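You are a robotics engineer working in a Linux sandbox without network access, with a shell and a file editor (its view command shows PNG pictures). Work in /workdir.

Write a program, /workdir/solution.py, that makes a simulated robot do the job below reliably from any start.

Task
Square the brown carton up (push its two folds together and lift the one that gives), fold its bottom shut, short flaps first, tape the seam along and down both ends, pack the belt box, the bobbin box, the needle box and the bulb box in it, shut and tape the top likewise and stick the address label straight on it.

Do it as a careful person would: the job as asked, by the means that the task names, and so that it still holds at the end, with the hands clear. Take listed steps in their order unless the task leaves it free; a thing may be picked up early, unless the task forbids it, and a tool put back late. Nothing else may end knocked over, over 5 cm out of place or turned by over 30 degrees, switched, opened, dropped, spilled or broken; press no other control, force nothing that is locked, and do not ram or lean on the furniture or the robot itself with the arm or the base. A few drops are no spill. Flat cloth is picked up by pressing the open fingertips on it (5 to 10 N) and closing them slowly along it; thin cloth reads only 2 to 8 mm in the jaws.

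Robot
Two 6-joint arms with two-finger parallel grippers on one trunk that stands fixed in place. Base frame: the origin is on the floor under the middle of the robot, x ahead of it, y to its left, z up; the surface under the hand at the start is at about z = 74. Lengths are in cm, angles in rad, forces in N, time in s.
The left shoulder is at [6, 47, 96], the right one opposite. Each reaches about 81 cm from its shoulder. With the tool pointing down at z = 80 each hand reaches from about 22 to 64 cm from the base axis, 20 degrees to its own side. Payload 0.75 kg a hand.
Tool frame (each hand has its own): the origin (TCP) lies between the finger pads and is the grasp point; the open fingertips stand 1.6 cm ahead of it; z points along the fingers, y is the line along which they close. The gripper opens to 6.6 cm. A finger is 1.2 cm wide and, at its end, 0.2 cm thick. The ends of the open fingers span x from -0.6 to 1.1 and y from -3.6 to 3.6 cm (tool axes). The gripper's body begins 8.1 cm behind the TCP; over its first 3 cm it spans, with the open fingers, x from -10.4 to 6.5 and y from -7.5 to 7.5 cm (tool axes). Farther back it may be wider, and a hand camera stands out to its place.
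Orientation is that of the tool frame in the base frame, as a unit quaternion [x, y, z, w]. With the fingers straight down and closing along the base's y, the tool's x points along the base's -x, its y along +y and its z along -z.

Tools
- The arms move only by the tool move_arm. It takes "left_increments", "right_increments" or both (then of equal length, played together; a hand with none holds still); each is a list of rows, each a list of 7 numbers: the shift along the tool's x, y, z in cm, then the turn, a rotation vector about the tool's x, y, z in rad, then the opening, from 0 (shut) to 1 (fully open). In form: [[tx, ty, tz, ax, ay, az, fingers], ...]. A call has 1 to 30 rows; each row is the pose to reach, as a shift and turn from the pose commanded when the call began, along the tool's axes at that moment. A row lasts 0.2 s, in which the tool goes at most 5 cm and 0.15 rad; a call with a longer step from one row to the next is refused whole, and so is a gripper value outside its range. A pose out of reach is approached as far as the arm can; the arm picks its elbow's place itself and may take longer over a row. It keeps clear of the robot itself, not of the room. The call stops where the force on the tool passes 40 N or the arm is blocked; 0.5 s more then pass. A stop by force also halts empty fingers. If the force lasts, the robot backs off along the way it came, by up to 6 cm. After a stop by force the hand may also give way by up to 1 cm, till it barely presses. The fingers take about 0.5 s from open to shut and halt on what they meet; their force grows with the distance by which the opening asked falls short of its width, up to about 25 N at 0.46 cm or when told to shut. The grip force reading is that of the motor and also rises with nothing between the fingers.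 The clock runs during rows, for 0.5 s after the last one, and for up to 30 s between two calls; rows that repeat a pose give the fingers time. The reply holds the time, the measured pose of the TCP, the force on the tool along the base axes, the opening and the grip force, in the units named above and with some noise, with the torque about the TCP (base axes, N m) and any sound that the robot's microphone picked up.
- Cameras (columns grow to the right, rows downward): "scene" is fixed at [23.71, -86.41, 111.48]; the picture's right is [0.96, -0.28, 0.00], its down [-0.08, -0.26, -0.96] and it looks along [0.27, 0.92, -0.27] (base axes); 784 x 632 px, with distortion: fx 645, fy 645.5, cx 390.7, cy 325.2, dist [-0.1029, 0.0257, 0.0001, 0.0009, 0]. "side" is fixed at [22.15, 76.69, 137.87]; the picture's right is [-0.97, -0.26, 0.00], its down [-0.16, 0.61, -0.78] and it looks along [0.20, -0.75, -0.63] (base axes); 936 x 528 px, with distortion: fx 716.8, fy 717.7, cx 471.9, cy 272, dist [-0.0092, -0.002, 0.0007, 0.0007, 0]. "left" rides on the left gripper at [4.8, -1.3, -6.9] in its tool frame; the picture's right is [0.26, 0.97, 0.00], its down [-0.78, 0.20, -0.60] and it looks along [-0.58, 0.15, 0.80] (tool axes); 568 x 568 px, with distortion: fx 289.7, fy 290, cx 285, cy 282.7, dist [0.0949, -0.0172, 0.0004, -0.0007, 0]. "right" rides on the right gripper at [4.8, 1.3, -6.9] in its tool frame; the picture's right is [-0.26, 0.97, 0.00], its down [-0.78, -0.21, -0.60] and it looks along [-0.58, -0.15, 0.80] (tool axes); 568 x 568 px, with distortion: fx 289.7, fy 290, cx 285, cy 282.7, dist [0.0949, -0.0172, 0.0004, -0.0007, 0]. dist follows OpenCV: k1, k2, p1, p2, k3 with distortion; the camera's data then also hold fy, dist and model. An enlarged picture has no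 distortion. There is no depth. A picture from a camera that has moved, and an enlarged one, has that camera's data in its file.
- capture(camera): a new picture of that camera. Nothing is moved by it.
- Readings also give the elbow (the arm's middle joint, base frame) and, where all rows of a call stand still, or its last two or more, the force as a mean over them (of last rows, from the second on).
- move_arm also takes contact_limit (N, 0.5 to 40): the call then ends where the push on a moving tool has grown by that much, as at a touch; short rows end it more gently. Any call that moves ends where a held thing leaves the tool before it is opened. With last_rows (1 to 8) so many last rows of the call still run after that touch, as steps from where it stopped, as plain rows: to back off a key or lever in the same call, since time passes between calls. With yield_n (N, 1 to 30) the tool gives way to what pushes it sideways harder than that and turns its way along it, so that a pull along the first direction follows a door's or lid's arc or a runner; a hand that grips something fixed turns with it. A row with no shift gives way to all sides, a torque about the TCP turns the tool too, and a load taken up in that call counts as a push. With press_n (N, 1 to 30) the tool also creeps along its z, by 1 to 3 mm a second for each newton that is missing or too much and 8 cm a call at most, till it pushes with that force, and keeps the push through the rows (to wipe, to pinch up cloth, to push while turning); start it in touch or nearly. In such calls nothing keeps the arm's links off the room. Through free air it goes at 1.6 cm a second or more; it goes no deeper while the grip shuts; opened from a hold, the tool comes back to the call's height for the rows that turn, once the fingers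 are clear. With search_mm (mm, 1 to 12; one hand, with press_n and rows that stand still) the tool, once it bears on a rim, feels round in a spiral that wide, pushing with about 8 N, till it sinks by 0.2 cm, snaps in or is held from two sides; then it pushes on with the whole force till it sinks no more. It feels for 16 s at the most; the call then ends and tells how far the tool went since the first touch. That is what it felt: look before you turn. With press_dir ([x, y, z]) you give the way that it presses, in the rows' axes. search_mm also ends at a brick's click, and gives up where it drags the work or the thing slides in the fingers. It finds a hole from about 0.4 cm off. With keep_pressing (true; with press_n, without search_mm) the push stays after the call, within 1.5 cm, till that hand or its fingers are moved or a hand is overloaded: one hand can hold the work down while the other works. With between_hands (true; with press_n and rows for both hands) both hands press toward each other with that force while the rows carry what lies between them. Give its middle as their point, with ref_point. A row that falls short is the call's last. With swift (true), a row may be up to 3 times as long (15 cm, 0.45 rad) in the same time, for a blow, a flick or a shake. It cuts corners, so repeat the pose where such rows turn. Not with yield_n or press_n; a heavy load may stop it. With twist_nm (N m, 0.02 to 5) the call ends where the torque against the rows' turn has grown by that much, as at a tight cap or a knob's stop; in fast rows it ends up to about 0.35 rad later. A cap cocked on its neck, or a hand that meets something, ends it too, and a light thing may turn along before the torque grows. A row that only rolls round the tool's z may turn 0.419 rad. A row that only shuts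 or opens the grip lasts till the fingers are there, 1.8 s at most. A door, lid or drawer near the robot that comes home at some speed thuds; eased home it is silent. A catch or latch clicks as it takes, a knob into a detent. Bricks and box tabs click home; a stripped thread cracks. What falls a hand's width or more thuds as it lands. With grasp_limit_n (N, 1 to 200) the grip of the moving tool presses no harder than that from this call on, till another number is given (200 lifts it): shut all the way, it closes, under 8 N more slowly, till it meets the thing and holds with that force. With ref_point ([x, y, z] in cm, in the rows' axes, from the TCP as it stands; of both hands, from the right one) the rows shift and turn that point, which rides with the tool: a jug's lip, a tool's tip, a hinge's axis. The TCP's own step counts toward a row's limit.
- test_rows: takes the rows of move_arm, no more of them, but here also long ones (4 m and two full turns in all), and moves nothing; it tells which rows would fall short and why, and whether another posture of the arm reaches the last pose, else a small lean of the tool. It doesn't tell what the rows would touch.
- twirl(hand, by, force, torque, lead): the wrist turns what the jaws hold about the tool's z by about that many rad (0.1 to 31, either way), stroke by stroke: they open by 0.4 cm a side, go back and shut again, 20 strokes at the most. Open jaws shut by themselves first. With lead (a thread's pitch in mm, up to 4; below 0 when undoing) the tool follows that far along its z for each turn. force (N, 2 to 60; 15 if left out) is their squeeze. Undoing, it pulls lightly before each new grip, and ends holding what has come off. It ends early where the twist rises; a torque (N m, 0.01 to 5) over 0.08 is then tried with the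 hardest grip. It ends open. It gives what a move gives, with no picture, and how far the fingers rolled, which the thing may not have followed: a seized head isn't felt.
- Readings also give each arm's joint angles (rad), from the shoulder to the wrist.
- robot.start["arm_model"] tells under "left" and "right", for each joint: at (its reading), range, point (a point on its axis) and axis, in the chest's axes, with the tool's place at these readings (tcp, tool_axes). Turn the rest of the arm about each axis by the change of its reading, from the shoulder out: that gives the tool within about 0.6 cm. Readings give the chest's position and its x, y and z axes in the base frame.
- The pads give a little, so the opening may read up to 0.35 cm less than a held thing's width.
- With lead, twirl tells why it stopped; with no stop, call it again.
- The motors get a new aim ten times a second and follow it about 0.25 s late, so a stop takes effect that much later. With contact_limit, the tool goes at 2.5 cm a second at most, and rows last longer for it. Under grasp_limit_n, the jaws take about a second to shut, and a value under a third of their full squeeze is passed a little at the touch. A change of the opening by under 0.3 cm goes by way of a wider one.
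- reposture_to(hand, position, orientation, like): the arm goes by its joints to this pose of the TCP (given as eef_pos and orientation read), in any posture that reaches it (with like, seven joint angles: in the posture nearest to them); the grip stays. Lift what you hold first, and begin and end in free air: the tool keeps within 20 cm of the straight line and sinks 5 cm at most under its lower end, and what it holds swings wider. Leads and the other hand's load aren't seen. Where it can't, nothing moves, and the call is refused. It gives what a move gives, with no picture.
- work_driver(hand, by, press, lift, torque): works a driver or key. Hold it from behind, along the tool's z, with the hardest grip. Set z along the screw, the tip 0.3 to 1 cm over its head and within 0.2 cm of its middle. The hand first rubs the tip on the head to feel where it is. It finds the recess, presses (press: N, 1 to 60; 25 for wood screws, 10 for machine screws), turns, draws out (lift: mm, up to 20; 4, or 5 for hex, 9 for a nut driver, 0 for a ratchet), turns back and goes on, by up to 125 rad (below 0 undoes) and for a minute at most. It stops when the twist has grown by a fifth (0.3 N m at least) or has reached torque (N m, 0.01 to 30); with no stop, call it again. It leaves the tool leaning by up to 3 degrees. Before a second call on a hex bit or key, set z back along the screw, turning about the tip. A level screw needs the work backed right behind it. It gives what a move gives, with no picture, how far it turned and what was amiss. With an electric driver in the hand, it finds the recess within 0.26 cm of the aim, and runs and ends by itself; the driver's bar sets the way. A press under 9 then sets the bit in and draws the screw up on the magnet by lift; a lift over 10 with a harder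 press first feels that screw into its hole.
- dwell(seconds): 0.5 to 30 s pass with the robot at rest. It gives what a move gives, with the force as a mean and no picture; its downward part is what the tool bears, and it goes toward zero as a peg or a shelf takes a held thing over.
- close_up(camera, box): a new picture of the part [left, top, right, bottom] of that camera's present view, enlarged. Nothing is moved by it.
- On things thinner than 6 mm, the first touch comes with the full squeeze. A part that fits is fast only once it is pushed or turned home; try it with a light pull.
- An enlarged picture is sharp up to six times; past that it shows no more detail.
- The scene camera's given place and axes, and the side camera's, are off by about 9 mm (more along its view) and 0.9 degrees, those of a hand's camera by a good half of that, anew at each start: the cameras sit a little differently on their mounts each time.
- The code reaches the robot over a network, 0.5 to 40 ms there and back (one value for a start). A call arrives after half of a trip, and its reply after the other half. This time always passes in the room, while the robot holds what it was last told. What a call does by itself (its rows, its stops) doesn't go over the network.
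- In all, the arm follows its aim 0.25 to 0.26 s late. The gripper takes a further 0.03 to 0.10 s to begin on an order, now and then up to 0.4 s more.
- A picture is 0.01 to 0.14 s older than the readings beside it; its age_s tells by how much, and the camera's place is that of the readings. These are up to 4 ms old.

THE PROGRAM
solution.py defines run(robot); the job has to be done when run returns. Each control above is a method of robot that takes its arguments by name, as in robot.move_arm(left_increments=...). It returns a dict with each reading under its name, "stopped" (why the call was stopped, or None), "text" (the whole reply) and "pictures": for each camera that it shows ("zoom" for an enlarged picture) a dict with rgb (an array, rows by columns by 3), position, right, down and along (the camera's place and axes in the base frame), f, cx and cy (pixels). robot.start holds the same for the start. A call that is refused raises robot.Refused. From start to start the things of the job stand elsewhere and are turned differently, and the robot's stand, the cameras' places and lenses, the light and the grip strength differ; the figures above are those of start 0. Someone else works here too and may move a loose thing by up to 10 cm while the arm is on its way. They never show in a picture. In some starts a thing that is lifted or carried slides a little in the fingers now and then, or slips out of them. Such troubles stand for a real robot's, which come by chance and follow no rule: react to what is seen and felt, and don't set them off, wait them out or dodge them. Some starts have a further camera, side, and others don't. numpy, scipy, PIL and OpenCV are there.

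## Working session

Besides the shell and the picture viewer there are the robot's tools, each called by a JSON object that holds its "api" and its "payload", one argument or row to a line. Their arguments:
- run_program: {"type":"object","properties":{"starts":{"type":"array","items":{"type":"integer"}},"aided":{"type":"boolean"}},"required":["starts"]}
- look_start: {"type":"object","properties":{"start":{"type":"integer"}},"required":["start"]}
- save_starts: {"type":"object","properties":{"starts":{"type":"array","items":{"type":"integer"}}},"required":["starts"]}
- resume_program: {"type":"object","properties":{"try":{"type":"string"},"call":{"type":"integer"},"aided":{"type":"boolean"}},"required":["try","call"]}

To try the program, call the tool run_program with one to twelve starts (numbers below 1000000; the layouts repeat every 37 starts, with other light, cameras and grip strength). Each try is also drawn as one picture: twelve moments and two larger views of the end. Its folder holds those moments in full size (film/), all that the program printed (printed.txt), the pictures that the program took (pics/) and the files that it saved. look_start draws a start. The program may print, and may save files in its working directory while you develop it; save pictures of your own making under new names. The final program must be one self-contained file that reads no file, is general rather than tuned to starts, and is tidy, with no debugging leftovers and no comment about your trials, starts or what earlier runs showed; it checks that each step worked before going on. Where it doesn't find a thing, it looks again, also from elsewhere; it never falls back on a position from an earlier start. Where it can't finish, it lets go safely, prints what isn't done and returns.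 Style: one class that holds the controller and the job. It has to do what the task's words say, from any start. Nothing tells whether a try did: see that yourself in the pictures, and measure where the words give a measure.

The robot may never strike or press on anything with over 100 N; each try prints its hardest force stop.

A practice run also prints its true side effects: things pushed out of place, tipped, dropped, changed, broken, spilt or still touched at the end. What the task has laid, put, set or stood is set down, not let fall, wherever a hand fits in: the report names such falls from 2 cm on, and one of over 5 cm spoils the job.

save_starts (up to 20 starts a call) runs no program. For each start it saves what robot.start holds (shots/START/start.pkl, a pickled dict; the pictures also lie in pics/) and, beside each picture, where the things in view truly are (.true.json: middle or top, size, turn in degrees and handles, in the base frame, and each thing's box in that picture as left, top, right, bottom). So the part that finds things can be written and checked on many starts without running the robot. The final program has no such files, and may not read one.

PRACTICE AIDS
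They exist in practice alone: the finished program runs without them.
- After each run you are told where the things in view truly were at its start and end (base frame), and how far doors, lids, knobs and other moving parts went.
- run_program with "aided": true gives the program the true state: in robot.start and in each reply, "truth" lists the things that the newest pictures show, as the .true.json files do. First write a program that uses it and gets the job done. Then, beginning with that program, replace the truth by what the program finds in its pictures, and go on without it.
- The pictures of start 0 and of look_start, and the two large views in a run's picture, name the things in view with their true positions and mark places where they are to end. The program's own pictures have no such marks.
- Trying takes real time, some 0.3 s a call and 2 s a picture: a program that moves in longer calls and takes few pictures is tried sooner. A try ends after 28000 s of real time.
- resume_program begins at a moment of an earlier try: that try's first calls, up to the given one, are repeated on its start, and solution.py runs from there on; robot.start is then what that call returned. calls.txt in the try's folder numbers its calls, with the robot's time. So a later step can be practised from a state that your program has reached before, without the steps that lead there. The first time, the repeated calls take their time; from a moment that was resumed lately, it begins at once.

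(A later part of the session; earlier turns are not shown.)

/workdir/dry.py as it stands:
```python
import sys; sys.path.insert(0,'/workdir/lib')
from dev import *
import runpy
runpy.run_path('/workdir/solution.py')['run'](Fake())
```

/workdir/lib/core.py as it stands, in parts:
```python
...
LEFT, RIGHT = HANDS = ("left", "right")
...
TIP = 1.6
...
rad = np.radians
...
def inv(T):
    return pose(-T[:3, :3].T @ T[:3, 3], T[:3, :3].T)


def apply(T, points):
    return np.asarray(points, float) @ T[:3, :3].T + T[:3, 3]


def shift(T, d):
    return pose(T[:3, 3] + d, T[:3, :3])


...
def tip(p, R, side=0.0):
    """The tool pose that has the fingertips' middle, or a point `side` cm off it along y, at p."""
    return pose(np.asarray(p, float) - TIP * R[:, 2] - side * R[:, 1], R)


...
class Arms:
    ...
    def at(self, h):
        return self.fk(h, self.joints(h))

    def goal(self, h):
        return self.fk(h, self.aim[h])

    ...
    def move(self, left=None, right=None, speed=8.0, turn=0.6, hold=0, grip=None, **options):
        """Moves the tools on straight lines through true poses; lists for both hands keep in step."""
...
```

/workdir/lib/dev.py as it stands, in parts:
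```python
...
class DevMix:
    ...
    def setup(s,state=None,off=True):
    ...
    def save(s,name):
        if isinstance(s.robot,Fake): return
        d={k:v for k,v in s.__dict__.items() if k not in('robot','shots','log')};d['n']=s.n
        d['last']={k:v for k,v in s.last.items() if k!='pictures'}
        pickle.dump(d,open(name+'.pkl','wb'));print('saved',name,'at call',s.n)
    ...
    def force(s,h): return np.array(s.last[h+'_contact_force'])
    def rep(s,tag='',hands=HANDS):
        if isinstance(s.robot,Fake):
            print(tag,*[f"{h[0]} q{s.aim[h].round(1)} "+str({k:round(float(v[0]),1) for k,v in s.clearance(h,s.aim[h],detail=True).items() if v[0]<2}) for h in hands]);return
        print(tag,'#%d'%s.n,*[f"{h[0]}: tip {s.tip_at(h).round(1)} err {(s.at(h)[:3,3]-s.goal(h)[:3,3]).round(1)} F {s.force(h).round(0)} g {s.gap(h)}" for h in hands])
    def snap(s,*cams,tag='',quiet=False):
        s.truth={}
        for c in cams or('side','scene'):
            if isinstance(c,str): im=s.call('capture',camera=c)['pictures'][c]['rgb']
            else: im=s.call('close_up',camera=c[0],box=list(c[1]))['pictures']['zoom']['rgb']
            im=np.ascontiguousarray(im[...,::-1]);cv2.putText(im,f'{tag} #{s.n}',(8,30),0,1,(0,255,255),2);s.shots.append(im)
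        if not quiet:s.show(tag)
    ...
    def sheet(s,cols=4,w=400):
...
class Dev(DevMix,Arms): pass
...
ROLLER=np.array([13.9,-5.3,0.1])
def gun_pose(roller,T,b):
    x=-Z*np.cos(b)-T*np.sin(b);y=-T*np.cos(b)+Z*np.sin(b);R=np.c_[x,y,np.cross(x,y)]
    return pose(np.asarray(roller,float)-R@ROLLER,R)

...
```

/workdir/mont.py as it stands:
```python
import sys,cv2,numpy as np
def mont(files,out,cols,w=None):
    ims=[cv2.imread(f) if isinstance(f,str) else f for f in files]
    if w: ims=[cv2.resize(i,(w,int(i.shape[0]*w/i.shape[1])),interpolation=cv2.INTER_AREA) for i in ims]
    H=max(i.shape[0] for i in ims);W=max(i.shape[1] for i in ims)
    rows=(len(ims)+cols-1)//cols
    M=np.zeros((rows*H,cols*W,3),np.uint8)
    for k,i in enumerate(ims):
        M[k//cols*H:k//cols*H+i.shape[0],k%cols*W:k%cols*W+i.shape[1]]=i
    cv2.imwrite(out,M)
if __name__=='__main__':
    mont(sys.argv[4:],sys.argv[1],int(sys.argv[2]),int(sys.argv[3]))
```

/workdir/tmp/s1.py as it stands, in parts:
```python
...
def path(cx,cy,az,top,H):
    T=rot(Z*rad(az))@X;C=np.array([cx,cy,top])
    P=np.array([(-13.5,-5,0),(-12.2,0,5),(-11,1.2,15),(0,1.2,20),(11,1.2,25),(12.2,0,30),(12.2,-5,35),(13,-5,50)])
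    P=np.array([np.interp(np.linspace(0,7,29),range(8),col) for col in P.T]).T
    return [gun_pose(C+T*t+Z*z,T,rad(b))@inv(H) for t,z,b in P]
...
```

View /workdir/tmp/m.png

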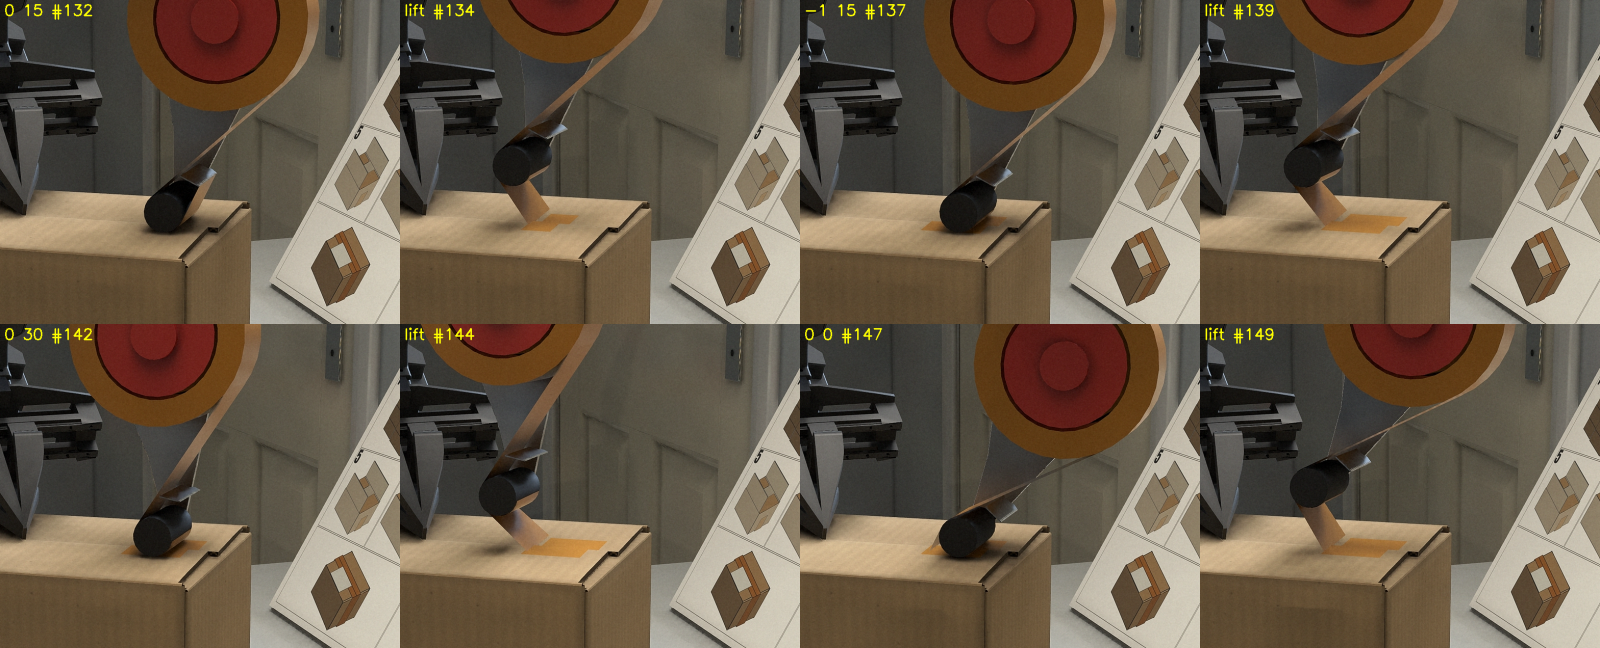

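```bash
cd /workdir; ls runs/051_start0/pics; python mont.py tmp/m.png 2 800 $(ls runs/051_start0/pics/*zoom.png | sed -n '2p;4p;6p;8p')
```

```text
166_zoom.json
166_zoom.png
170_zoom.json
170_zoom.png
172_zoom.json
172_zoom.png
176_zoom.json
176_zoom.png
178_zoom.json
178_zoom.png
181_zoom.json
181_zoom.png
183_zoom.json
183_zoom.png
187_zoom.json
187_zoom.png
189_zoom.json
189_zoom.png
```

View /workdir/tmp/m.png

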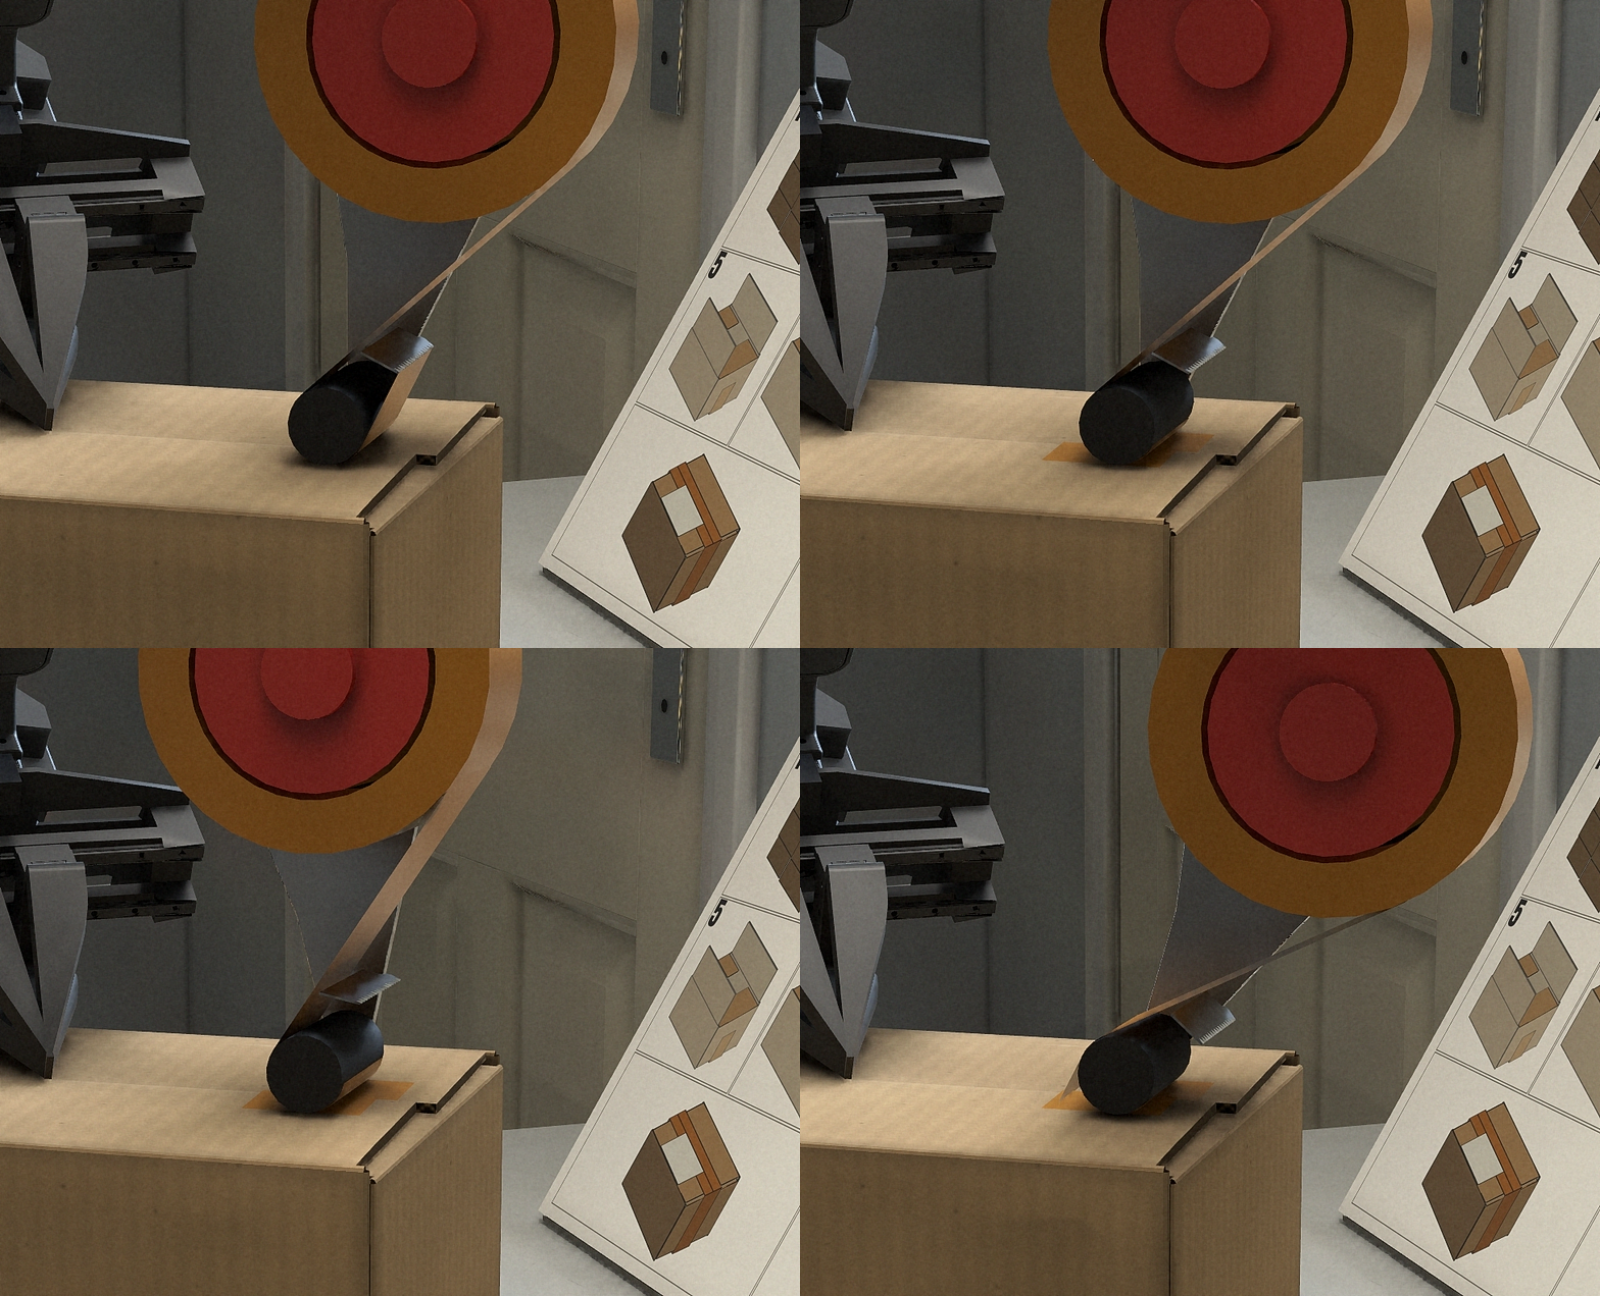

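```bash
cd /workdir; cat > solution.py <<'E'
import sys; sys.path.insert(0,'/workdir/lib')
from dev import *
SC=('scene',(330,195,530,395))
def run(robot):
    c=Dev(robot).setup('049_start0/air')
    try: job(c)
    finally: c.sheet(4,400)
def job(c):
    C,T,L,H=c.C,c.T,c.L,c.H
    W=lambda t,z,b:gun_pose(C+T*t+Z*z,T,rad(b))@inv(H)
    def go(tag,*ps,hold=1):
        c.move(right=[W(*p) for p in ps],speed=4,hold=hold)
        if tag: print(tag,'roller',((apply(c.at(RIGHT)@H,ROLLER)-C)@np.c_[T,L,Z]).round(1),c.force(RIGHT))
        return 'rip' in c.last.get('text','')
    c.move(left=shift(c.goal(LEFT),-Z*.5))
    for t in(-10,-9,-8,-7):
        go('press',(-13,-6,0),(t,-6,0))
        rip=go('roll',(t,-3,0));c.snap(SC,tag=f'{t}')
        if rip: break
        go('',(-14,-3,0),(-14,-6,0))
    go('up',(t,-1,0));c.snap(SC,tag='up')
    go('edge',(t,0,3),(t,.3,5),(-8,0,10),(-6,0,15));c.snap(SC,tag='edge');c.save('edge')
    go('',(-6,4,15));c.snap(SC,tag='lift');c.snap(('right',(0,0,568,568)))
E
python dry.py
```

```text
press roller [-10.   0.  -6.] [20.9  8.6  1.1]
roll roller [-10.  -0.  -3.] [20.9  8.6  1.1]
up roller [-10.   0.  -1.] [20.9  8.6  1.1]
edge roller [-6.  0.  0.] [20.9  8.6  1.1]
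```

{"api": "resume_program", "payload": {
  "try": "049_start0",
  "call": 122,
  "aided": true
}}

```text
start 0: the program ran to its end; ended at 244 s after 11 calls; force stops 0; side effects: pk carton back is still touched; pk carton back bottom is still touched; pk carton front bottom is still touched; pk gun is still touched; picture: runs/052_start0/film.png
truly, at the start (base frame, cm): brown carton middle [46.5, 1.4, 74.2], turned -87.0 degrees; belt box middle [52.2, 27.6, 75.9], turned -84.0 degrees; brown carton inside top [42.0, 1.1, 81.8], turned -87.0 degrees; bobbin box middle [43.8, 26.5, 75.8], turned -89.0 degrees; needle box middle [33.5, 30.6, 75.6], turned 2.0 degrees; bulb box middle [34.1, 22.1, 76.1], turned 7.0 degrees; address label middle [67.2, -27.2, 81.5], turned -101.0 degrees; brown carton back bottom flap middle [38.5, -14.1, 75.1], turned to 0.0 degrees (shut 90.0, open 0.0); brown carton right bottom flap middle [39.0, -17.6, 74.4], turned to -0.0 degrees (shut 90.0, open 0.0); brown carton back wall middle [47.3, -13.6, 75.1], turned to 178.0 degrees (shut 90.0, open 0.0); brown carton front bottom flap middle [37.6, 0.9, 74.2], turned to 0.0 degrees (shut 90.0, open 0.0); brown carton right wall middle [47.5, -17.1, 74.4], turned to 2.0 degrees (shut 90.0, open 0.0); brown carton left bottom flap middle [37.8, 4.4, 74.8], turned to 0.0 degrees (shut 90.0, open 0.0); order tray middle [42.3, 26.9, 74.6], turned -86.0 degrees; brown carton left wall middle [46.3, 4.9, 74.8], turned to 2.0 degrees (shut 90.0, open 0.0); brown carton back top flap middle [56.2, -13.1, 75.1], turned to 0.0 degrees (shut 90.0, open 0.0)
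truly, at the end (base frame, cm): brown carton middle [37.3, -14.1, 86.6], turned -34.0 degrees; belt box middle [52.2, 27.6, 75.9], turned -84.0 degrees; brown carton inside top [41.6, -7.7, 91.1], turned -34.0 degrees; bobbin box middle [43.8, 26.5, 75.8], turned -89.0 degrees; needle box middle [33.5, 30.6, 75.6], turned 2.0 degrees; bulb box middle [34.1, 22.1, 76.1], turned 7.0 degrees; address label middle [67.2, -27.2, 81.5], turned -101.0 degrees; brown carton back bottom flap middle [44.2, -4.8, 91.7], turned to 90.3 degrees (shut 90.0, open 0.0); brown carton front bottom flap middle [39.4, -10.9, 91.7], turned to 89.8 degrees (shut 90.0, open 0.0); brown carton left bottom flap middle [35.6, -3.9, 91.0], turned to 93.8 degrees (shut 90.0, open 0.0); red tape gun middle [47.1, -10.9, 111.7], turned -42.0 degrees; brown carton back wall middle [46.3, -1.6, 86.6], turned to 92.5 degrees (shut 90.0, open 0.0); brown carton right bottom flap middle [48.0, -11.8, 91.3], turned to 90.0 degrees (shut 90.0, open 0.0); brown carton left wall middle [32.5, -1.7, 86.6], turned to 87.5 degrees (shut 90.0, open 0.0); brown carton right wall middle [51.2, -14.0, 86.6], turned to 87.5 degrees (shut 90.0, open 0.0); brown carton back top flap middle [46.4, -1.5, 77.8], turned to -2.0 degrees (shut 90.0, open 0.0)
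truly, parts that move: brown carton back bottom flap turns from 90 (shut) to 0 (open) degrees: 0 at the start, 0 to 90.3 on the way, 90.3 at the end; brown carton right bottom flap turns from 90 (shut) to 0 (open) degrees: -0 at the start, -0 to 90.2 on the way, 90 at the end; brown carton back wall turns from 90 (shut) to 0 (open) degrees: 178 at the start, 92.3 to 178 on the way, 92.5 at the end; brown carton front bottom flap turns from 90 (shut) to 0 (open) degrees: 0 at the start, 0 to 89.9 on the way, 89.8 at the end; brown carton right wall turns from 90 (shut) to 0 (open) degrees: 2 at the start, 2 to 87.6 on the way, 87.5 at the end; brown carton left bottom flap turns from 90 (shut) to 0 (open) degrees: 0 at the start, 0 to 93.8 on the way, 93.8 at the end; brown carton left wall turns from 90 (shut) to 0 (open) degrees: 2 at the start, 2 to 87.6 on the way, 87.5 at the end; brown carton back top flap turns from 90 (shut) to 0 (open) degrees: 0 at the start, -2 to 0 on the way, -2 at the end
press roller [-12.   -0.6  -5.9] [18.5  5.9 -1.3]
roll roller [-11.9  -0.6  -2.5] [-8.4 -8.2 -9.8]
   T -10 carton[37.3, -14.1, 86.6]y-34.0t90 bbf:90.3 btf:-1.9 fbf:89.8 lbf:93.8 lw:87.5 rbf:90 rw:87.5 pe gun[55.4, -16.7, 104.0]y-61.0t87
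up roller [-11.8  -0.5  -0.3] [-10.7 -10.7 -11.1]
   T up carton[37.3, -14.1, 86.6]y-34.0t90 bbf:90.3 btf:-2 fbf:89.8 lbf:93.8 lw:87.5 rbf:90 rw:87.5 pe gun[55.4, -16.7, 106.3]y-59.0t87
   ! 129 ['heard: rip']
edge roller [-6.2  0.3  1.1] [9.6 9.9 4.4]
   T edge carton[37.3, -14.1, 86.6]y-34.0t90 bbf:90.3 btf:-2 fbf:89.8 lbf:93.8 lw:87.5 rbf:90 rw:87.5 pe gun[47.6, -10.9, 108.0]y-39.0t88
saved edge at call 130
   ! 131 ['heard: rip']
   T lift carton[37.3, -14.1, 86.6]y-34.0t90 bbf:90.3 btf:-2 fbf:89.8 lbf:93.8 lw:87.5 rbf:90 rw:87.5 pe gun[47.1, -10.9, 111.7]y-42.0t88
   T  carton[37.3, -14.1, 86.6]y-34.0t90 bbf:90.3 btf:-2 fbf:89.8 lbf:93.8 lw:87.5 rbf:90 rw:87.5 pe gun[47.1, -10.9, 111.7]y-42.0t88
```

View /workdir/tmp/m.png

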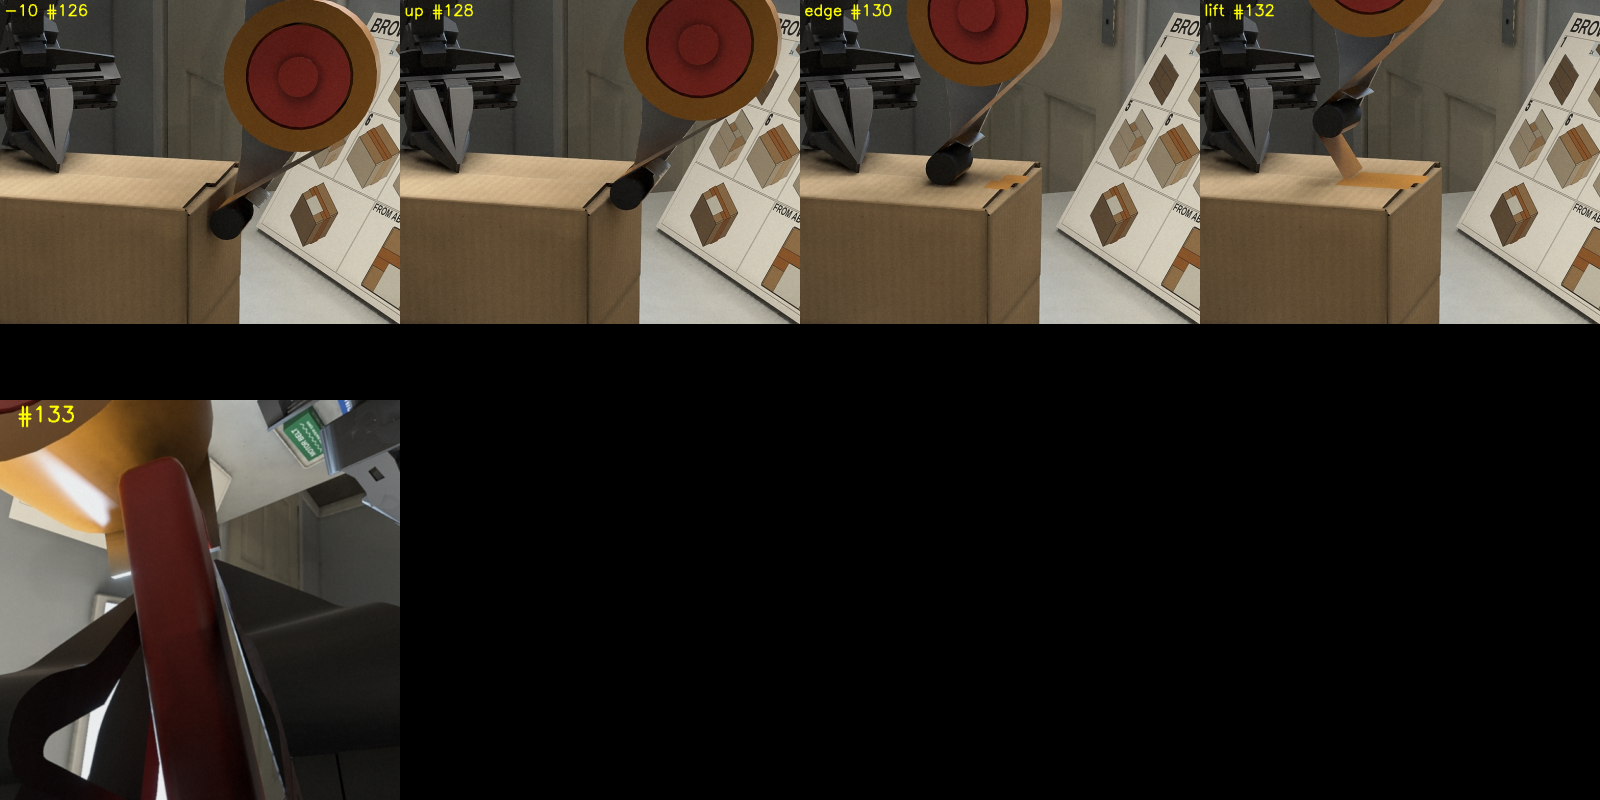

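```bash
cd /workdir; sed -i "s/return 'rip' in/return 'heard: rip' in/; s/for t in(-10,-9,-8,-7)/for t in(-9,-8,-7,-6)/" solution.py; python - <<'E'
s=open('/workdir/solution.py').read()
s=s.replace("c.snap(SC,tag=f'{t}')","c.snap(SC,tag=f'{t}');g=c.truth.get('red tape gun');print(g,(c.at(RIGHT)@H)[:3,3],(c.at(RIGHT)@H)[:3,0])")
open('/workdir/solution.py','w').write(s)
E
python dry.py >/dev/null
```

```text
(no output)
```

{"api": "resume_program", "payload": {
  "try": "049_start0",
  "call": 122,
  "aided": true
}}

```text
start 0: the program ran to its end; ended at 244 s after 11 calls; force stops 0; side effects: pk carton back is still touched; pk carton back bottom is still touched; pk carton front bottom is still touched; pk gun is still touched; picture: runs/053_start0/film.png
truly, at the start (base frame, cm): brown carton middle [46.5, 1.4, 74.2], turned -87.0 degrees; belt box middle [52.2, 27.6, 75.9], turned -84.0 degrees; brown carton inside top [42.0, 1.1, 81.8], turned -87.0 degrees; bobbin box middle [43.8, 26.5, 75.8], turned -89.0 degrees; needle box middle [33.5, 30.6, 75.6], turned 2.0 degrees; bulb box middle [34.1, 22.1, 76.1], turned 7.0 degrees; address label middle [67.2, -27.2, 81.5], turned -101.0 degrees; brown carton back bottom flap middle [38.5, -14.1, 75.1], turned to 0.0 degrees (shut 90.0, open 0.0); brown carton right bottom flap middle [39.0, -17.6, 74.4], turned to -0.0 degrees (shut 90.0, open 0.0); brown carton back wall middle [47.3, -13.6, 75.1], turned to 178.0 degrees (shut 90.0, open 0.0); brown carton front bottom flap middle [37.6, 0.9, 74.2], turned to 0.0 degrees (shut 90.0, open 0.0); brown carton right wall middle [47.5, -17.1, 74.4], turned to 2.0 degrees (shut 90.0, open 0.0); brown carton left bottom flap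 middle [37.8, 4.4, 74.8], turned to 0.0 degrees (shut 90.0, open 0.0); order tray middle [42.3, 26.9, 74.6], turned -86.0 degrees; brown carton left wall middle [46.3, 4.9, 74.8], turned to 2.0 degrees (shut 90.0, open 0.0); brown carton back top flap middle [56.2, -13.1, 75.1], turned to 0.0 degrees (shut 90.0, open 0.0)
truly, at the end (base frame, cm): brown carton middle [37.3, -14.1, 86.6], turned -34.0 degrees; belt box middle [52.2, 27.6, 75.9], turned -84.0 degrees; brown carton inside top [41.5, -7.7, 91.1], turned -34.0 degrees; bobbin box middle [43.8, 26.5, 75.8], turned -89.0 degrees; needle box middle [33.5, 30.6, 75.6], turned 2.0 degrees; bulb box middle [34.1, 22.1, 76.1], turned 7.0 degrees; address label middle [67.2, -27.2, 81.5], turned -101.0 degrees; brown carton back bottom flap middle [44.2, -4.8, 91.7], turned to 90.3 degrees (shut 90.0, open 0.0); brown carton front bottom flap middle [39.4, -10.9, 91.7], turned to 89.7 degrees (shut 90.0, open 0.0); brown carton left bottom flap middle [35.6, -3.9, 91.0], turned to 93.8 degrees (shut 90.0, open 0.0); red tape gun middle [47.1, -10.8, 111.6], turned -43.0 degrees; brown carton back wall middle [46.3, -1.6, 86.6], turned to 92.4 degrees (shut 90.0, open 0.0); brown carton right bottom flap middle [48.0, -11.8, 91.3], turned to 90.0 degrees (shut 90.0, open 0.0); brown carton left wall middle [32.5, -1.7, 86.6], turned to 87.5 degrees (shut 90.0, open 0.0); brown carton right wall middle [51.1, -14.0, 86.6], turned to 87.5 degrees (shut 90.0, open 0.0); brown carton back top flap middle [46.4, -1.5, 77.8], turned to -2.0 degrees (shut 90.0, open 0.0)
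truly, parts that move: brown carton back bottom flap turns from 90 (shut) to 0 (open) degrees: 0 at the start, 0 to 90.3 on the way, 90.3 at the end; brown carton right bottom flap turns from 90 (shut) to 0 (open) degrees: -0 at the start, -0 to 90.2 on the way, 90 at the end; brown carton back wall turns from 90 (shut) to 0 (open) degrees: 178 at the start, 92.4 to 178 on the way, 92.4 at the end; brown carton front bottom flap turns from 90 (shut) to 0 (open) degrees: 0 at the start, 0 to 89.9 on the way, 89.7 at the end; brown carton right wall turns from 90 (shut) to 0 (open) degrees: 2 at the start, 2 to 87.6 on the way, 87.5 at the end; brown carton left bottom flap turns from 90 (shut) to 0 (open) degrees: 0 at the start, 0 to 93.8 on the way, 93.8 at the end; brown carton left wall turns from 90 (shut) to 0 (open) degrees: 2 at the start, 2 to 87.6 on the way, 87.5 at the end; brown carton back top flap turns from 90 (shut) to 0 (open) degrees: 0 at the start, -2 to 0 on the way, -2 at the end
press roller [-11.3  -0.6  -6. ] [18.8  5.1 -1.6]
   ! 125 ['heard: rip']
roll roller [-11.3  -0.6  -2.6] [-7.8 -8.9 -9.8]
   T -9 carton[37.3, -14.1, 86.6]y-34.0t90 bbf:90.3 btf:-2 fbf:89.8 lbf:93.8 lw:87.5 rbf:90 rw:87.5 pe gun[55.0, -16.5, 104.0]y-54.0t87
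{'name': 'red tape gun', 'centre': [55.0, -16.5, 104.0], 'size': [30.7, 12.5, 5.8], 'yaw': -54.0, 'tilt': 87, 'foot_top_z': [87.9, 120.2], 'handles': [[52.8, -14.5, 113.1]]} [ 54.79 -17.25 103.43] [ 0.03 -0.02 -1.  ]
   ! 127 ['heard: rip']
up roller [-11.3  -0.5  -0.3] [ -9.1  -9.8 -10.3]
   T up carton[37.3, -14.1, 86.6]y-34.0t90 bbf:90.3 btf:-2 fbf:89.8 lbf:93.8 lw:87.5 rbf:90 rw:87.5 pe gun[55.0, -16.5, 106.3]y-53.0t87
   ! 129 ['heard: rip, rip']
edge roller [-6.1  0.3  1.2] [11.   9.3  5.5]
   T edge carton[37.3, -14.1, 86.6]y-34.0t90 bbf:90.3 btf:-2 fbf:89.7 lbf:93.8 lw:87.6 rbf:90 rw:87.6 pe gun[47.5, -10.9, 108.0]y-41.0t88
saved edge at call 130
   T lift carton[37.3, -14.1, 86.6]y-34.0t90 bbf:90.3 btf:-2 fbf:89.7 lbf:93.8 lw:87.5 rbf:90 rw:87.5 pe gun[47.1, -10.8, 111.6]y-43.0t87
   T  carton[37.3, -14.1, 86.6]y-34.0t90 bbf:90.3 btf:-2 fbf:89.7 lbf:93.8 lw:87.5 rbf:90 rw:87.5 pe gun[47.1, -10.8, 111.6]y-43.0t87
```

View /workdir/tmp/m.png

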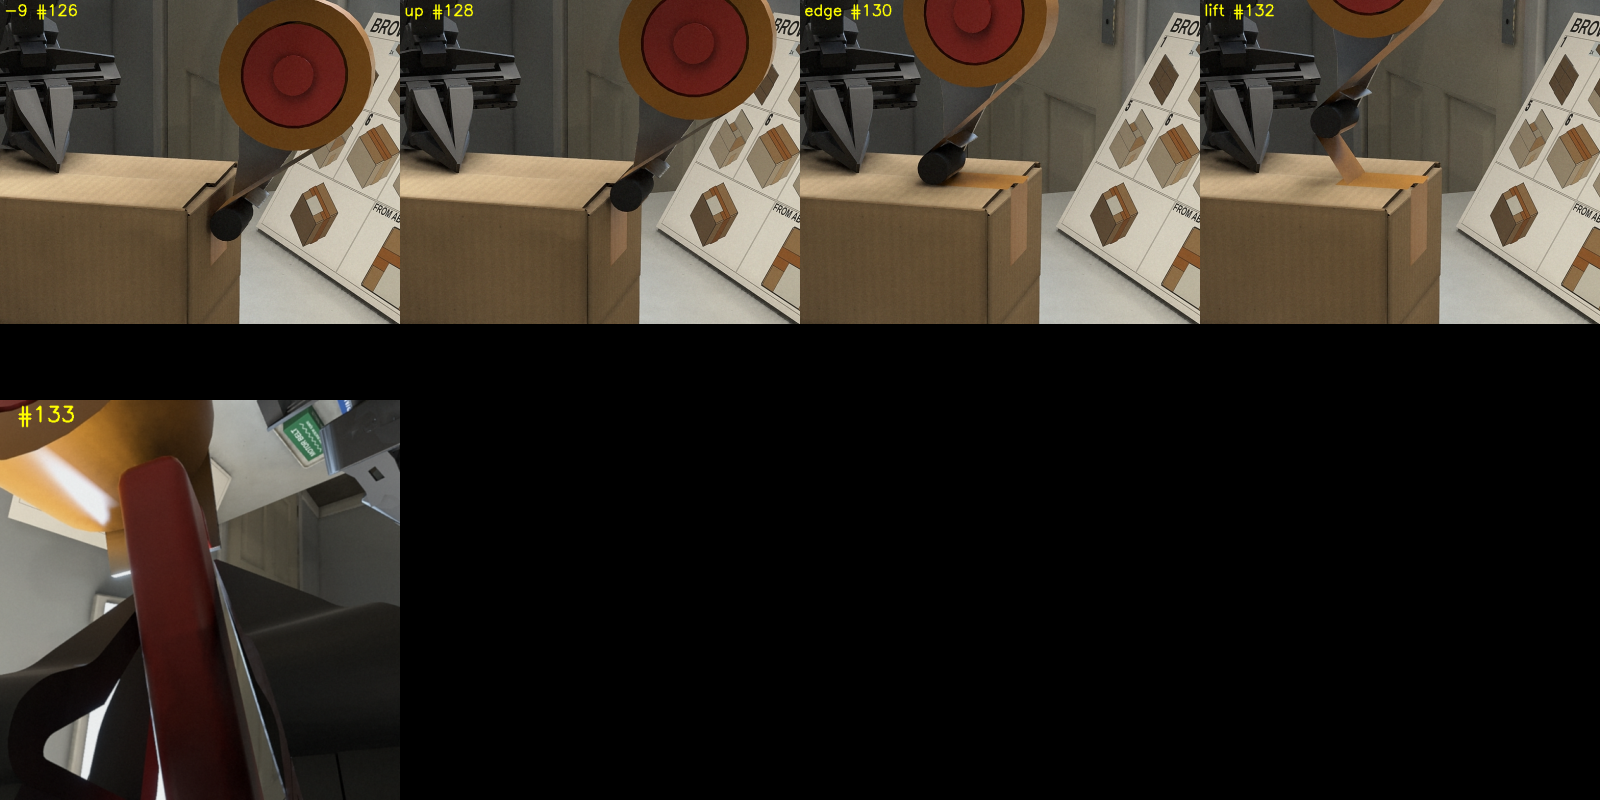

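```bash
cd /workdir; cat > solution.py <<'E'
import sys; sys.path.insert(0,'/workdir/lib')
from dev import *
SC=('scene',(220,150,480,410));SD=('side',(480,40,740,300))
def run(robot):
    c=Dev(robot).setup('053_start0/edge')
    try: job(c)
    finally: c.sheet(4,400)
def job(c):
    C,T,L,H=c.C,c.T,c.L,c.H
    W=lambda t,z,b:gun_pose(C+T*t+Z*z,T,rad(b))@inv(H)
    def go(tag,*ps,hold=1):
        c.move(right=[W(*p) for p in ps],speed=4,hold=hold)
        if tag: print(tag,'roller',((apply(c.at(RIGHT)@H,ROLLER)-C)@np.c_[T,L,Z]).round(1),c.force(RIGHT));c.rep('',[RIGHT])
        return 'heard: rip' in c.last.get('text','')
    G=c.goal(LEFT);p=apply(G,[0,0,TIP]);print(L,(p-C)@np.c_[T,L,Z])
    s=np.sign(L[1])
    q=C+L*s*6-T*1+Z*(p-C)[2]
    c.move(left=[shift(G,Z*2.5),tip(q+Z*2.5,G[:3,:3]),tip(q,G[:3,:3])]);c.snap(SC,tag='left')
    for t in(-3,0,3,6,9):
        go('',(t,0,15+(t+6)*1.5),hold=0) if isinstance(c.robot,Fake) else 0
        if isinstance(c.robot,Fake): c.rep(t,[RIGHT])
    go('top',(0,0,25),(10,0,45));c.snap(SC,SD,tag='top');c.save('top')
    go('wall',(11,0,50),(10.5,-.5,55),(9.5,-1.5,55),(9.2,-5.5,55));c.snap(SC,SD,tag='wall');c.save('wall')
    go('tilt',(10,-6,40));c.snap(SC,SD,tag='tilt')
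    go('tilt',(12,-7.5,30));c.snap(SC,SD,tag='tilt')
    go('off',(17,-7.5,30));c.snap(SC,SD,tag='off')
E
python dry.py
```

```text
[ 0.56  0.83 -0.  ] [ 2.65 -1.54 -1.3 ]
-3 r q[ 0.9  0.2  1.3 -0.3  0.9 -0.1] {'carton': -1.7, 'arm': 1.9}
0 r q[ 1.1  0.2  1.3 -0.5  0.9  0.1] {'carton': -1.7, 'arm': 1.5}
3 r q[ 1.2  0.2  1.3 -0.6  1.   0.2] {'carton': -1.7, 'arm': 0.7}
6 r q[ 1.3  0.3  1.3 -0.8  1.1  0.3] {'carton': -1.7, 'arm': 1.6}
9 r q[ 1.4  0.4  1.2 -0.9  1.2  0.4] {'carton': -1.7}
top roller [10. -0. -0.] [11.   9.3  5.5]
 r q[ 1.5  0.4  1.2 -1.   1.3  0.4] {'carton': -1.7}
wall roller [ 9.2  0.  -5.5] [11.   9.3  5.5]
 r q[ 1.6  0.6  1.3 -1.2  1.3  0.6] {'carton': -3.8}
tilt roller [10.  0. -6.] [11.   9.3  5.5]
 r q[ 1.5  0.4  1.3 -1.   1.1  0.6] {'carton': -3.8, 'arm': 0.9}
tilt roller [12.   0.  -7.5] [11.   9.3  5.5]
 r q[ 1.4  0.3  1.4 -0.8  1.   0.6] {'carton': -2.5, 'arm': 0.9}
off roller [17.   0.  -7.5] [11.   9.3  5.5]
 r q[ 1.5  0.4  1.3 -0.8  1.1  0.6] {'carton': 1.6}
```

{"api": "resume_program", "payload": {
  "try": "053_start0",
  "call": 130,
  "aided": true
}}

```text
start 0: the program ran to its end; ended at 262 s after 18 calls; force stops 0; side effects: pk carton back bottom is still touched; pk gun is still touched; picture: runs/054_start0/film.png
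truly, at the start (base frame, cm): brown carton middle [46.5, 1.4, 74.2], turned -87.0 degrees; belt box middle [52.2, 27.6, 75.9], turned -84.0 degrees; brown carton inside top [42.0, 1.1, 81.8], turned -87.0 degrees; bobbin box middle [43.8, 26.5, 75.8], turned -89.0 degrees; needle box middle [33.5, 30.6, 75.6], turned 2.0 degrees; bulb box middle [34.1, 22.1, 76.1], turned 7.0 degrees; address label middle [67.2, -27.2, 81.5], turned -101.0 degrees; brown carton back bottom flap middle [38.5, -14.1, 75.1], turned to 0.0 degrees (shut 90.0, open 0.0); brown carton right bottom flap middle [39.0, -17.6, 74.4], turned to -0.0 degrees (shut 90.0, open 0.0); brown carton back wall middle [47.3, -13.6, 75.1], turned to 178.0 degrees (shut 90.0, open 0.0); brown carton front bottom flap middle [37.6, 0.9, 74.2], turned to 0.0 degrees (shut 90.0, open 0.0); brown carton right wall middle [47.5, -17.1, 74.4], turned to 2.0 degrees (shut 90.0, open 0.0); brown carton left bottom flap middle [37.8, 4.4, 74.8], turned to 0.0 degrees (shut 90.0, open 0.0); order tray middle [42.3, 26.9, 74.6], turned -86.0 degrees; brown carton left wall middle [46.3, 4.9, 74.8], turned to 2.0 degrees (shut 90.0, open 0.0); brown carton back top flap middle [56.2, -13.1, 75.1], turned to 0.0 degrees (shut 90.0, open 0.0)
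truly, at the end (base frame, cm): brown carton middle [37.5, -13.8, 86.6], turned -34.0 degrees; belt box middle [52.2, 27.6, 75.9], turned -84.0 degrees; brown carton inside top [41.8, -7.4, 91.1], turned -34.0 degrees; bobbin box middle [43.8, 26.5, 75.8], turned -89.0 degrees; needle box middle [33.5, 30.6, 75.6], turned 2.0 degrees; bulb box middle [34.1, 22.1, 76.1], turned 7.0 degrees; address label middle [67.2, -27.2, 81.5], turned -101.0 degrees; brown carton back bottom flap middle [44.4, -4.5, 91.7], turned to 90.3 degrees (shut 90.0, open 0.0); brown carton back wall middle [46.5, -1.3, 86.6], turned to 92.5 degrees (shut 90.0, open 0.0); red tape gun middle [24.1, 4.0, 99.1], turned -38.0 degrees; brown carton right bottom flap middle [48.3, -11.5, 91.3], turned to 90.0 degrees (shut 90.0, open 0.0); brown carton front bottom flap middle [39.6, -10.6, 91.7], turned to 89.7 degrees (shut 90.0, open 0.0); brown carton left bottom flap middle [35.8, -3.6, 91.1], turned to 93.8 degrees (shut 90.0, open 0.0); brown carton right wall middle [51.4, -13.7, 86.6], turned to 87.5 degrees (shut 90.0, open 0.0); brown carton left wall middle [32.7, -1.4, 86.6], turned to 87.5 degrees (shut 90.0, open 0.0); brown carton back top flap middle [46.5, -1.3, 77.8], turned to 0.2 degrees (shut 90.0, open 0.0)
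truly, parts that move: brown carton back bottom flap turns from 90 (shut) to 0 (open) degrees: 0 at the start, 0 to 90.3 on the way, 90.3 at the end; brown carton right bottom flap turns from 90 (shut) to 0 (open) degrees: -0 at the start, -0 to 90.2 on the way, 90 at the end; brown carton back wall turns from 90 (shut) to 0 (open) degrees: 178 at the start, 92.4 to 178 on the way, 92.5 at the end; brown carton front bottom flap turns from 90 (shut) to 0 (open) degrees: 0 at the start, 0 to 89.9 on the way, 89.7 at the end; brown carton right wall turns from 90 (shut) to 0 (open) degrees: 2 at the start, 2 to 87.6 on the way, 87.5 at the end; brown carton left bottom flap turns from 90 (shut) to 0 (open) degrees: 0 at the start, 0 to 93.8 on the way, 93.8 at the end; brown carton left wall turns from 90 (shut) to 0 (open) degrees: 2 at the start, 2 to 87.6 on the way, 87.5 at the end; brown carton back top flap turns from 90 (shut) to 0 (open) degrees: 0 at the start, -2 to 0.2 on the way, 0.2 at the end
[ 0.56  0.83 -0.  ] [ 2.65 -1.54 -1.3 ]
   T left carton[37.5, -13.9, 86.6]y-34.0t90 bbf:90.3 fbf:89.7 lbf:93.8 lw:87.5 rbf:90 rw:87.5 pe gun[47.4, -10.9, 108.1]y-41.0t88
   ! 133 ['heard: rip, rip, rip']
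   joint miss right [ 1.23  0.18  1.35 -0.69  0.99  0.26] [ 1.54  0.44  1.16 -0.99  1.27  0.43]
   ! 134 ['heard: rip, rip']
top roller [11.1  0.4  1. ] [ 0.9 -8.7 -5.4]
 #134 r: tip [ 24.1   7.1 109.1] err [-0.9  0.3  1.1] F [ 1. -9. -5.] g 2.17
   T top carton[37.5, -13.8, 86.6]y-34.0t90 bbf:90.3 fbf:89.8 lbf:93.8 lw:87.5 rbf:90 rw:87.5 pe gun[26.6, 2.5, 105.9]y-36.0t89
saved top at call 136
wall roller [10.7  0.4 -5.2] [-1.8  0.  -0.4]
 #137 r: tip [ 22.4   8.3 100.9] err [-1.1  0.5  0.7] F [-2.  0. -0.] g 2.2
   T wall carton[37.5, -13.8, 86.6]y-34.0t90 bbf:90.3 fbf:89.8 lbf:93.8 lw:87.5 rbf:90 rw:87.5 pe gun[25.2, 3.4, 98.1]y-35.0t89
saved wall at call 139
tilt roller [11.3  0.3 -5.7] [-1.4 16.9 -4.2]
 #140 r: tip [ 25.1   6.5 103.4] err [-1.1  0.4  0.4] F [-1. 17. -4.] g 2.2
   T tilt carton[37.5, -13.8, 86.6]y-34.0t90 bbf:90.3 fbf:89.8 lbf:93.8 lw:87.5 rbf:90 rw:87.5 pe gun[27.3, 2.0, 99.4]y-36.0t88
tilt roller [13.3  0.5 -6.9] [-0.5 16.3 -2.9]
 #143 r: tip [ 26.    5.9 103.7] err [-1.1  0.5  0.6] F [-0. 16. -3.] g 2.2
   T tilt carton[37.5, -13.8, 86.6]y-34.0t90 bbf:90.3 fbf:89.7 lbf:93.8 lw:87.5 rbf:90 rw:87.5 pe gun[27.7, 1.8, 99.0]y-37.0t88
   ! 146 ['heard: snap']
off roller [17.6  0.2 -6.9] [  0.6 -14.   -5.6]
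 #146 r: tip [ 22.5   8.2 103.8] err [-0.5  0.   0.7] F [  1. -14.  -6.] g 2.2
   T off carton[37.5, -13.8, 86.6]y-34.0t90 bbf:90.3 fbf:89.7 lbf:93.8 lw:87.5 rbf:90 rw:87.5 pe gun[24.1, 4.0, 99.1]y-38.0t88
```

View /workdir/tmp/m.png

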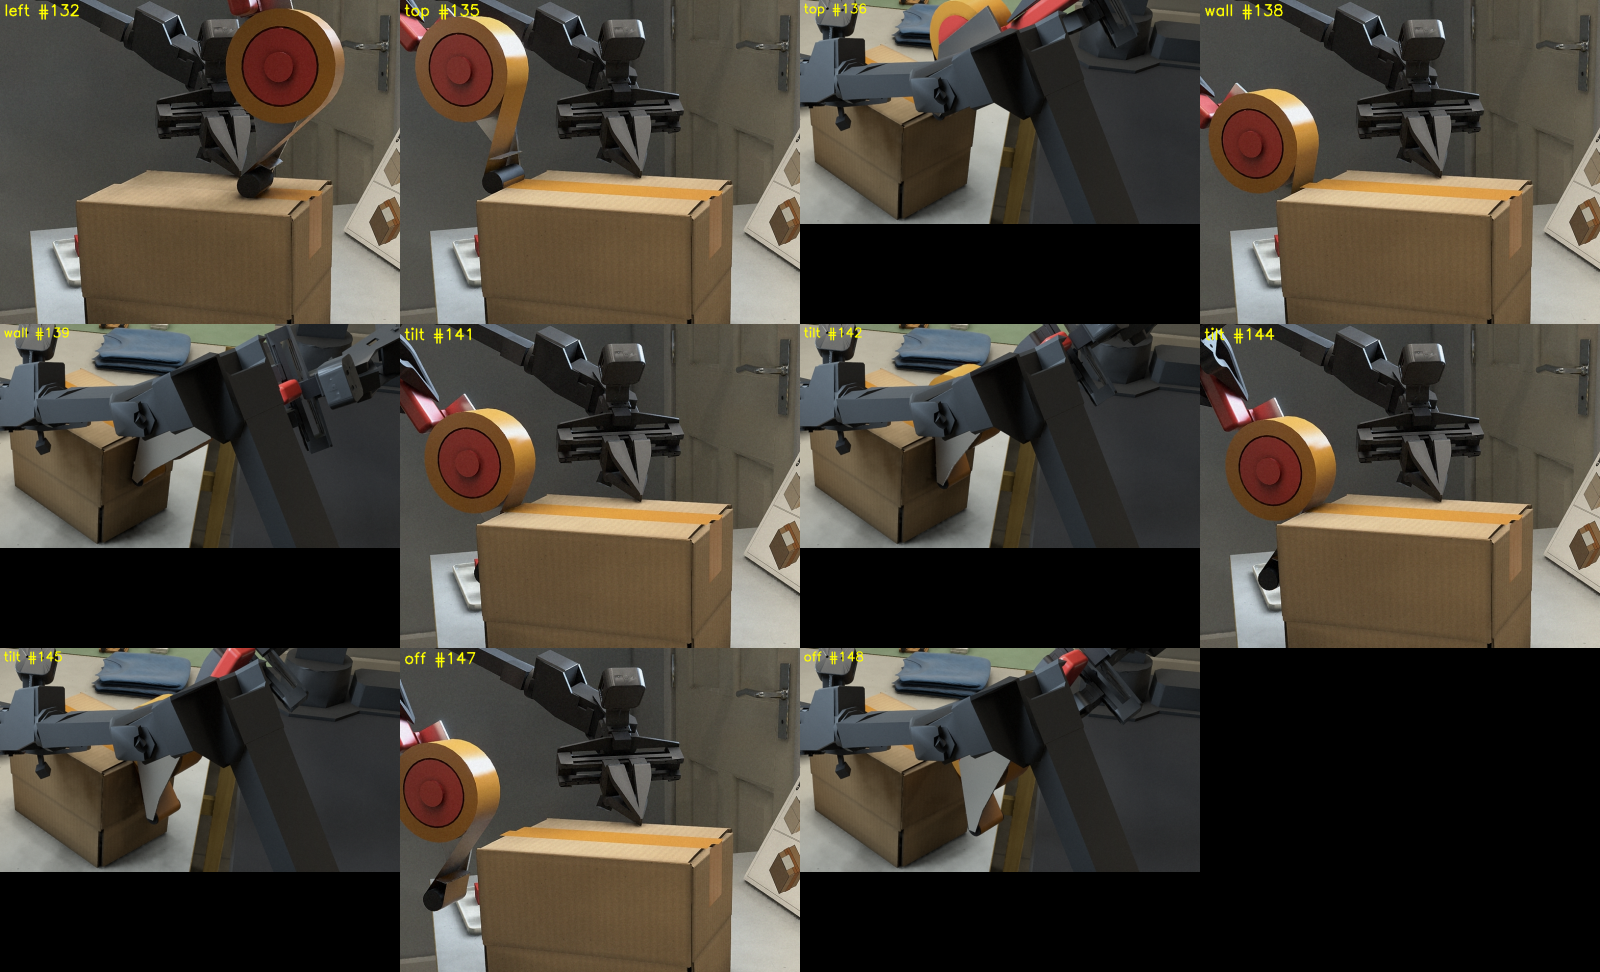

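```bash
cd /workdir; ls runs/054_start0/film runs/054_start0/pics | tail -40; python mont.py tmp/m.png 2 800 $(ls runs/054_start0/pics/*zoom.png | tail -4)
```

```text
runs/054_start0/film:
00_232s.png
01_232s.png
02_232s.png
03_249s.png
04_249s.png
05_249s.png
06_249s.png
07_249s.png
08_249s.png
09_262s.png
10_262s.png
11_262s.png

runs/054_start0/pics:
168_zoom.json
168_zoom.png
170_zoom.json
170_zoom.png
174_zoom.json
174_zoom.png
175_zoom.json
175_zoom.png
177_zoom.json
177_zoom.png
178_zoom.json
178_zoom.png
180_zoom.json
180_zoom.png
181_zoom.json
181_zoom.png
183_zoom.json
183_zoom.png
184_zoom.json
184_zoom.png
186_zoom.json
186_zoom.png
187_zoom.json
187_zoom.png
```

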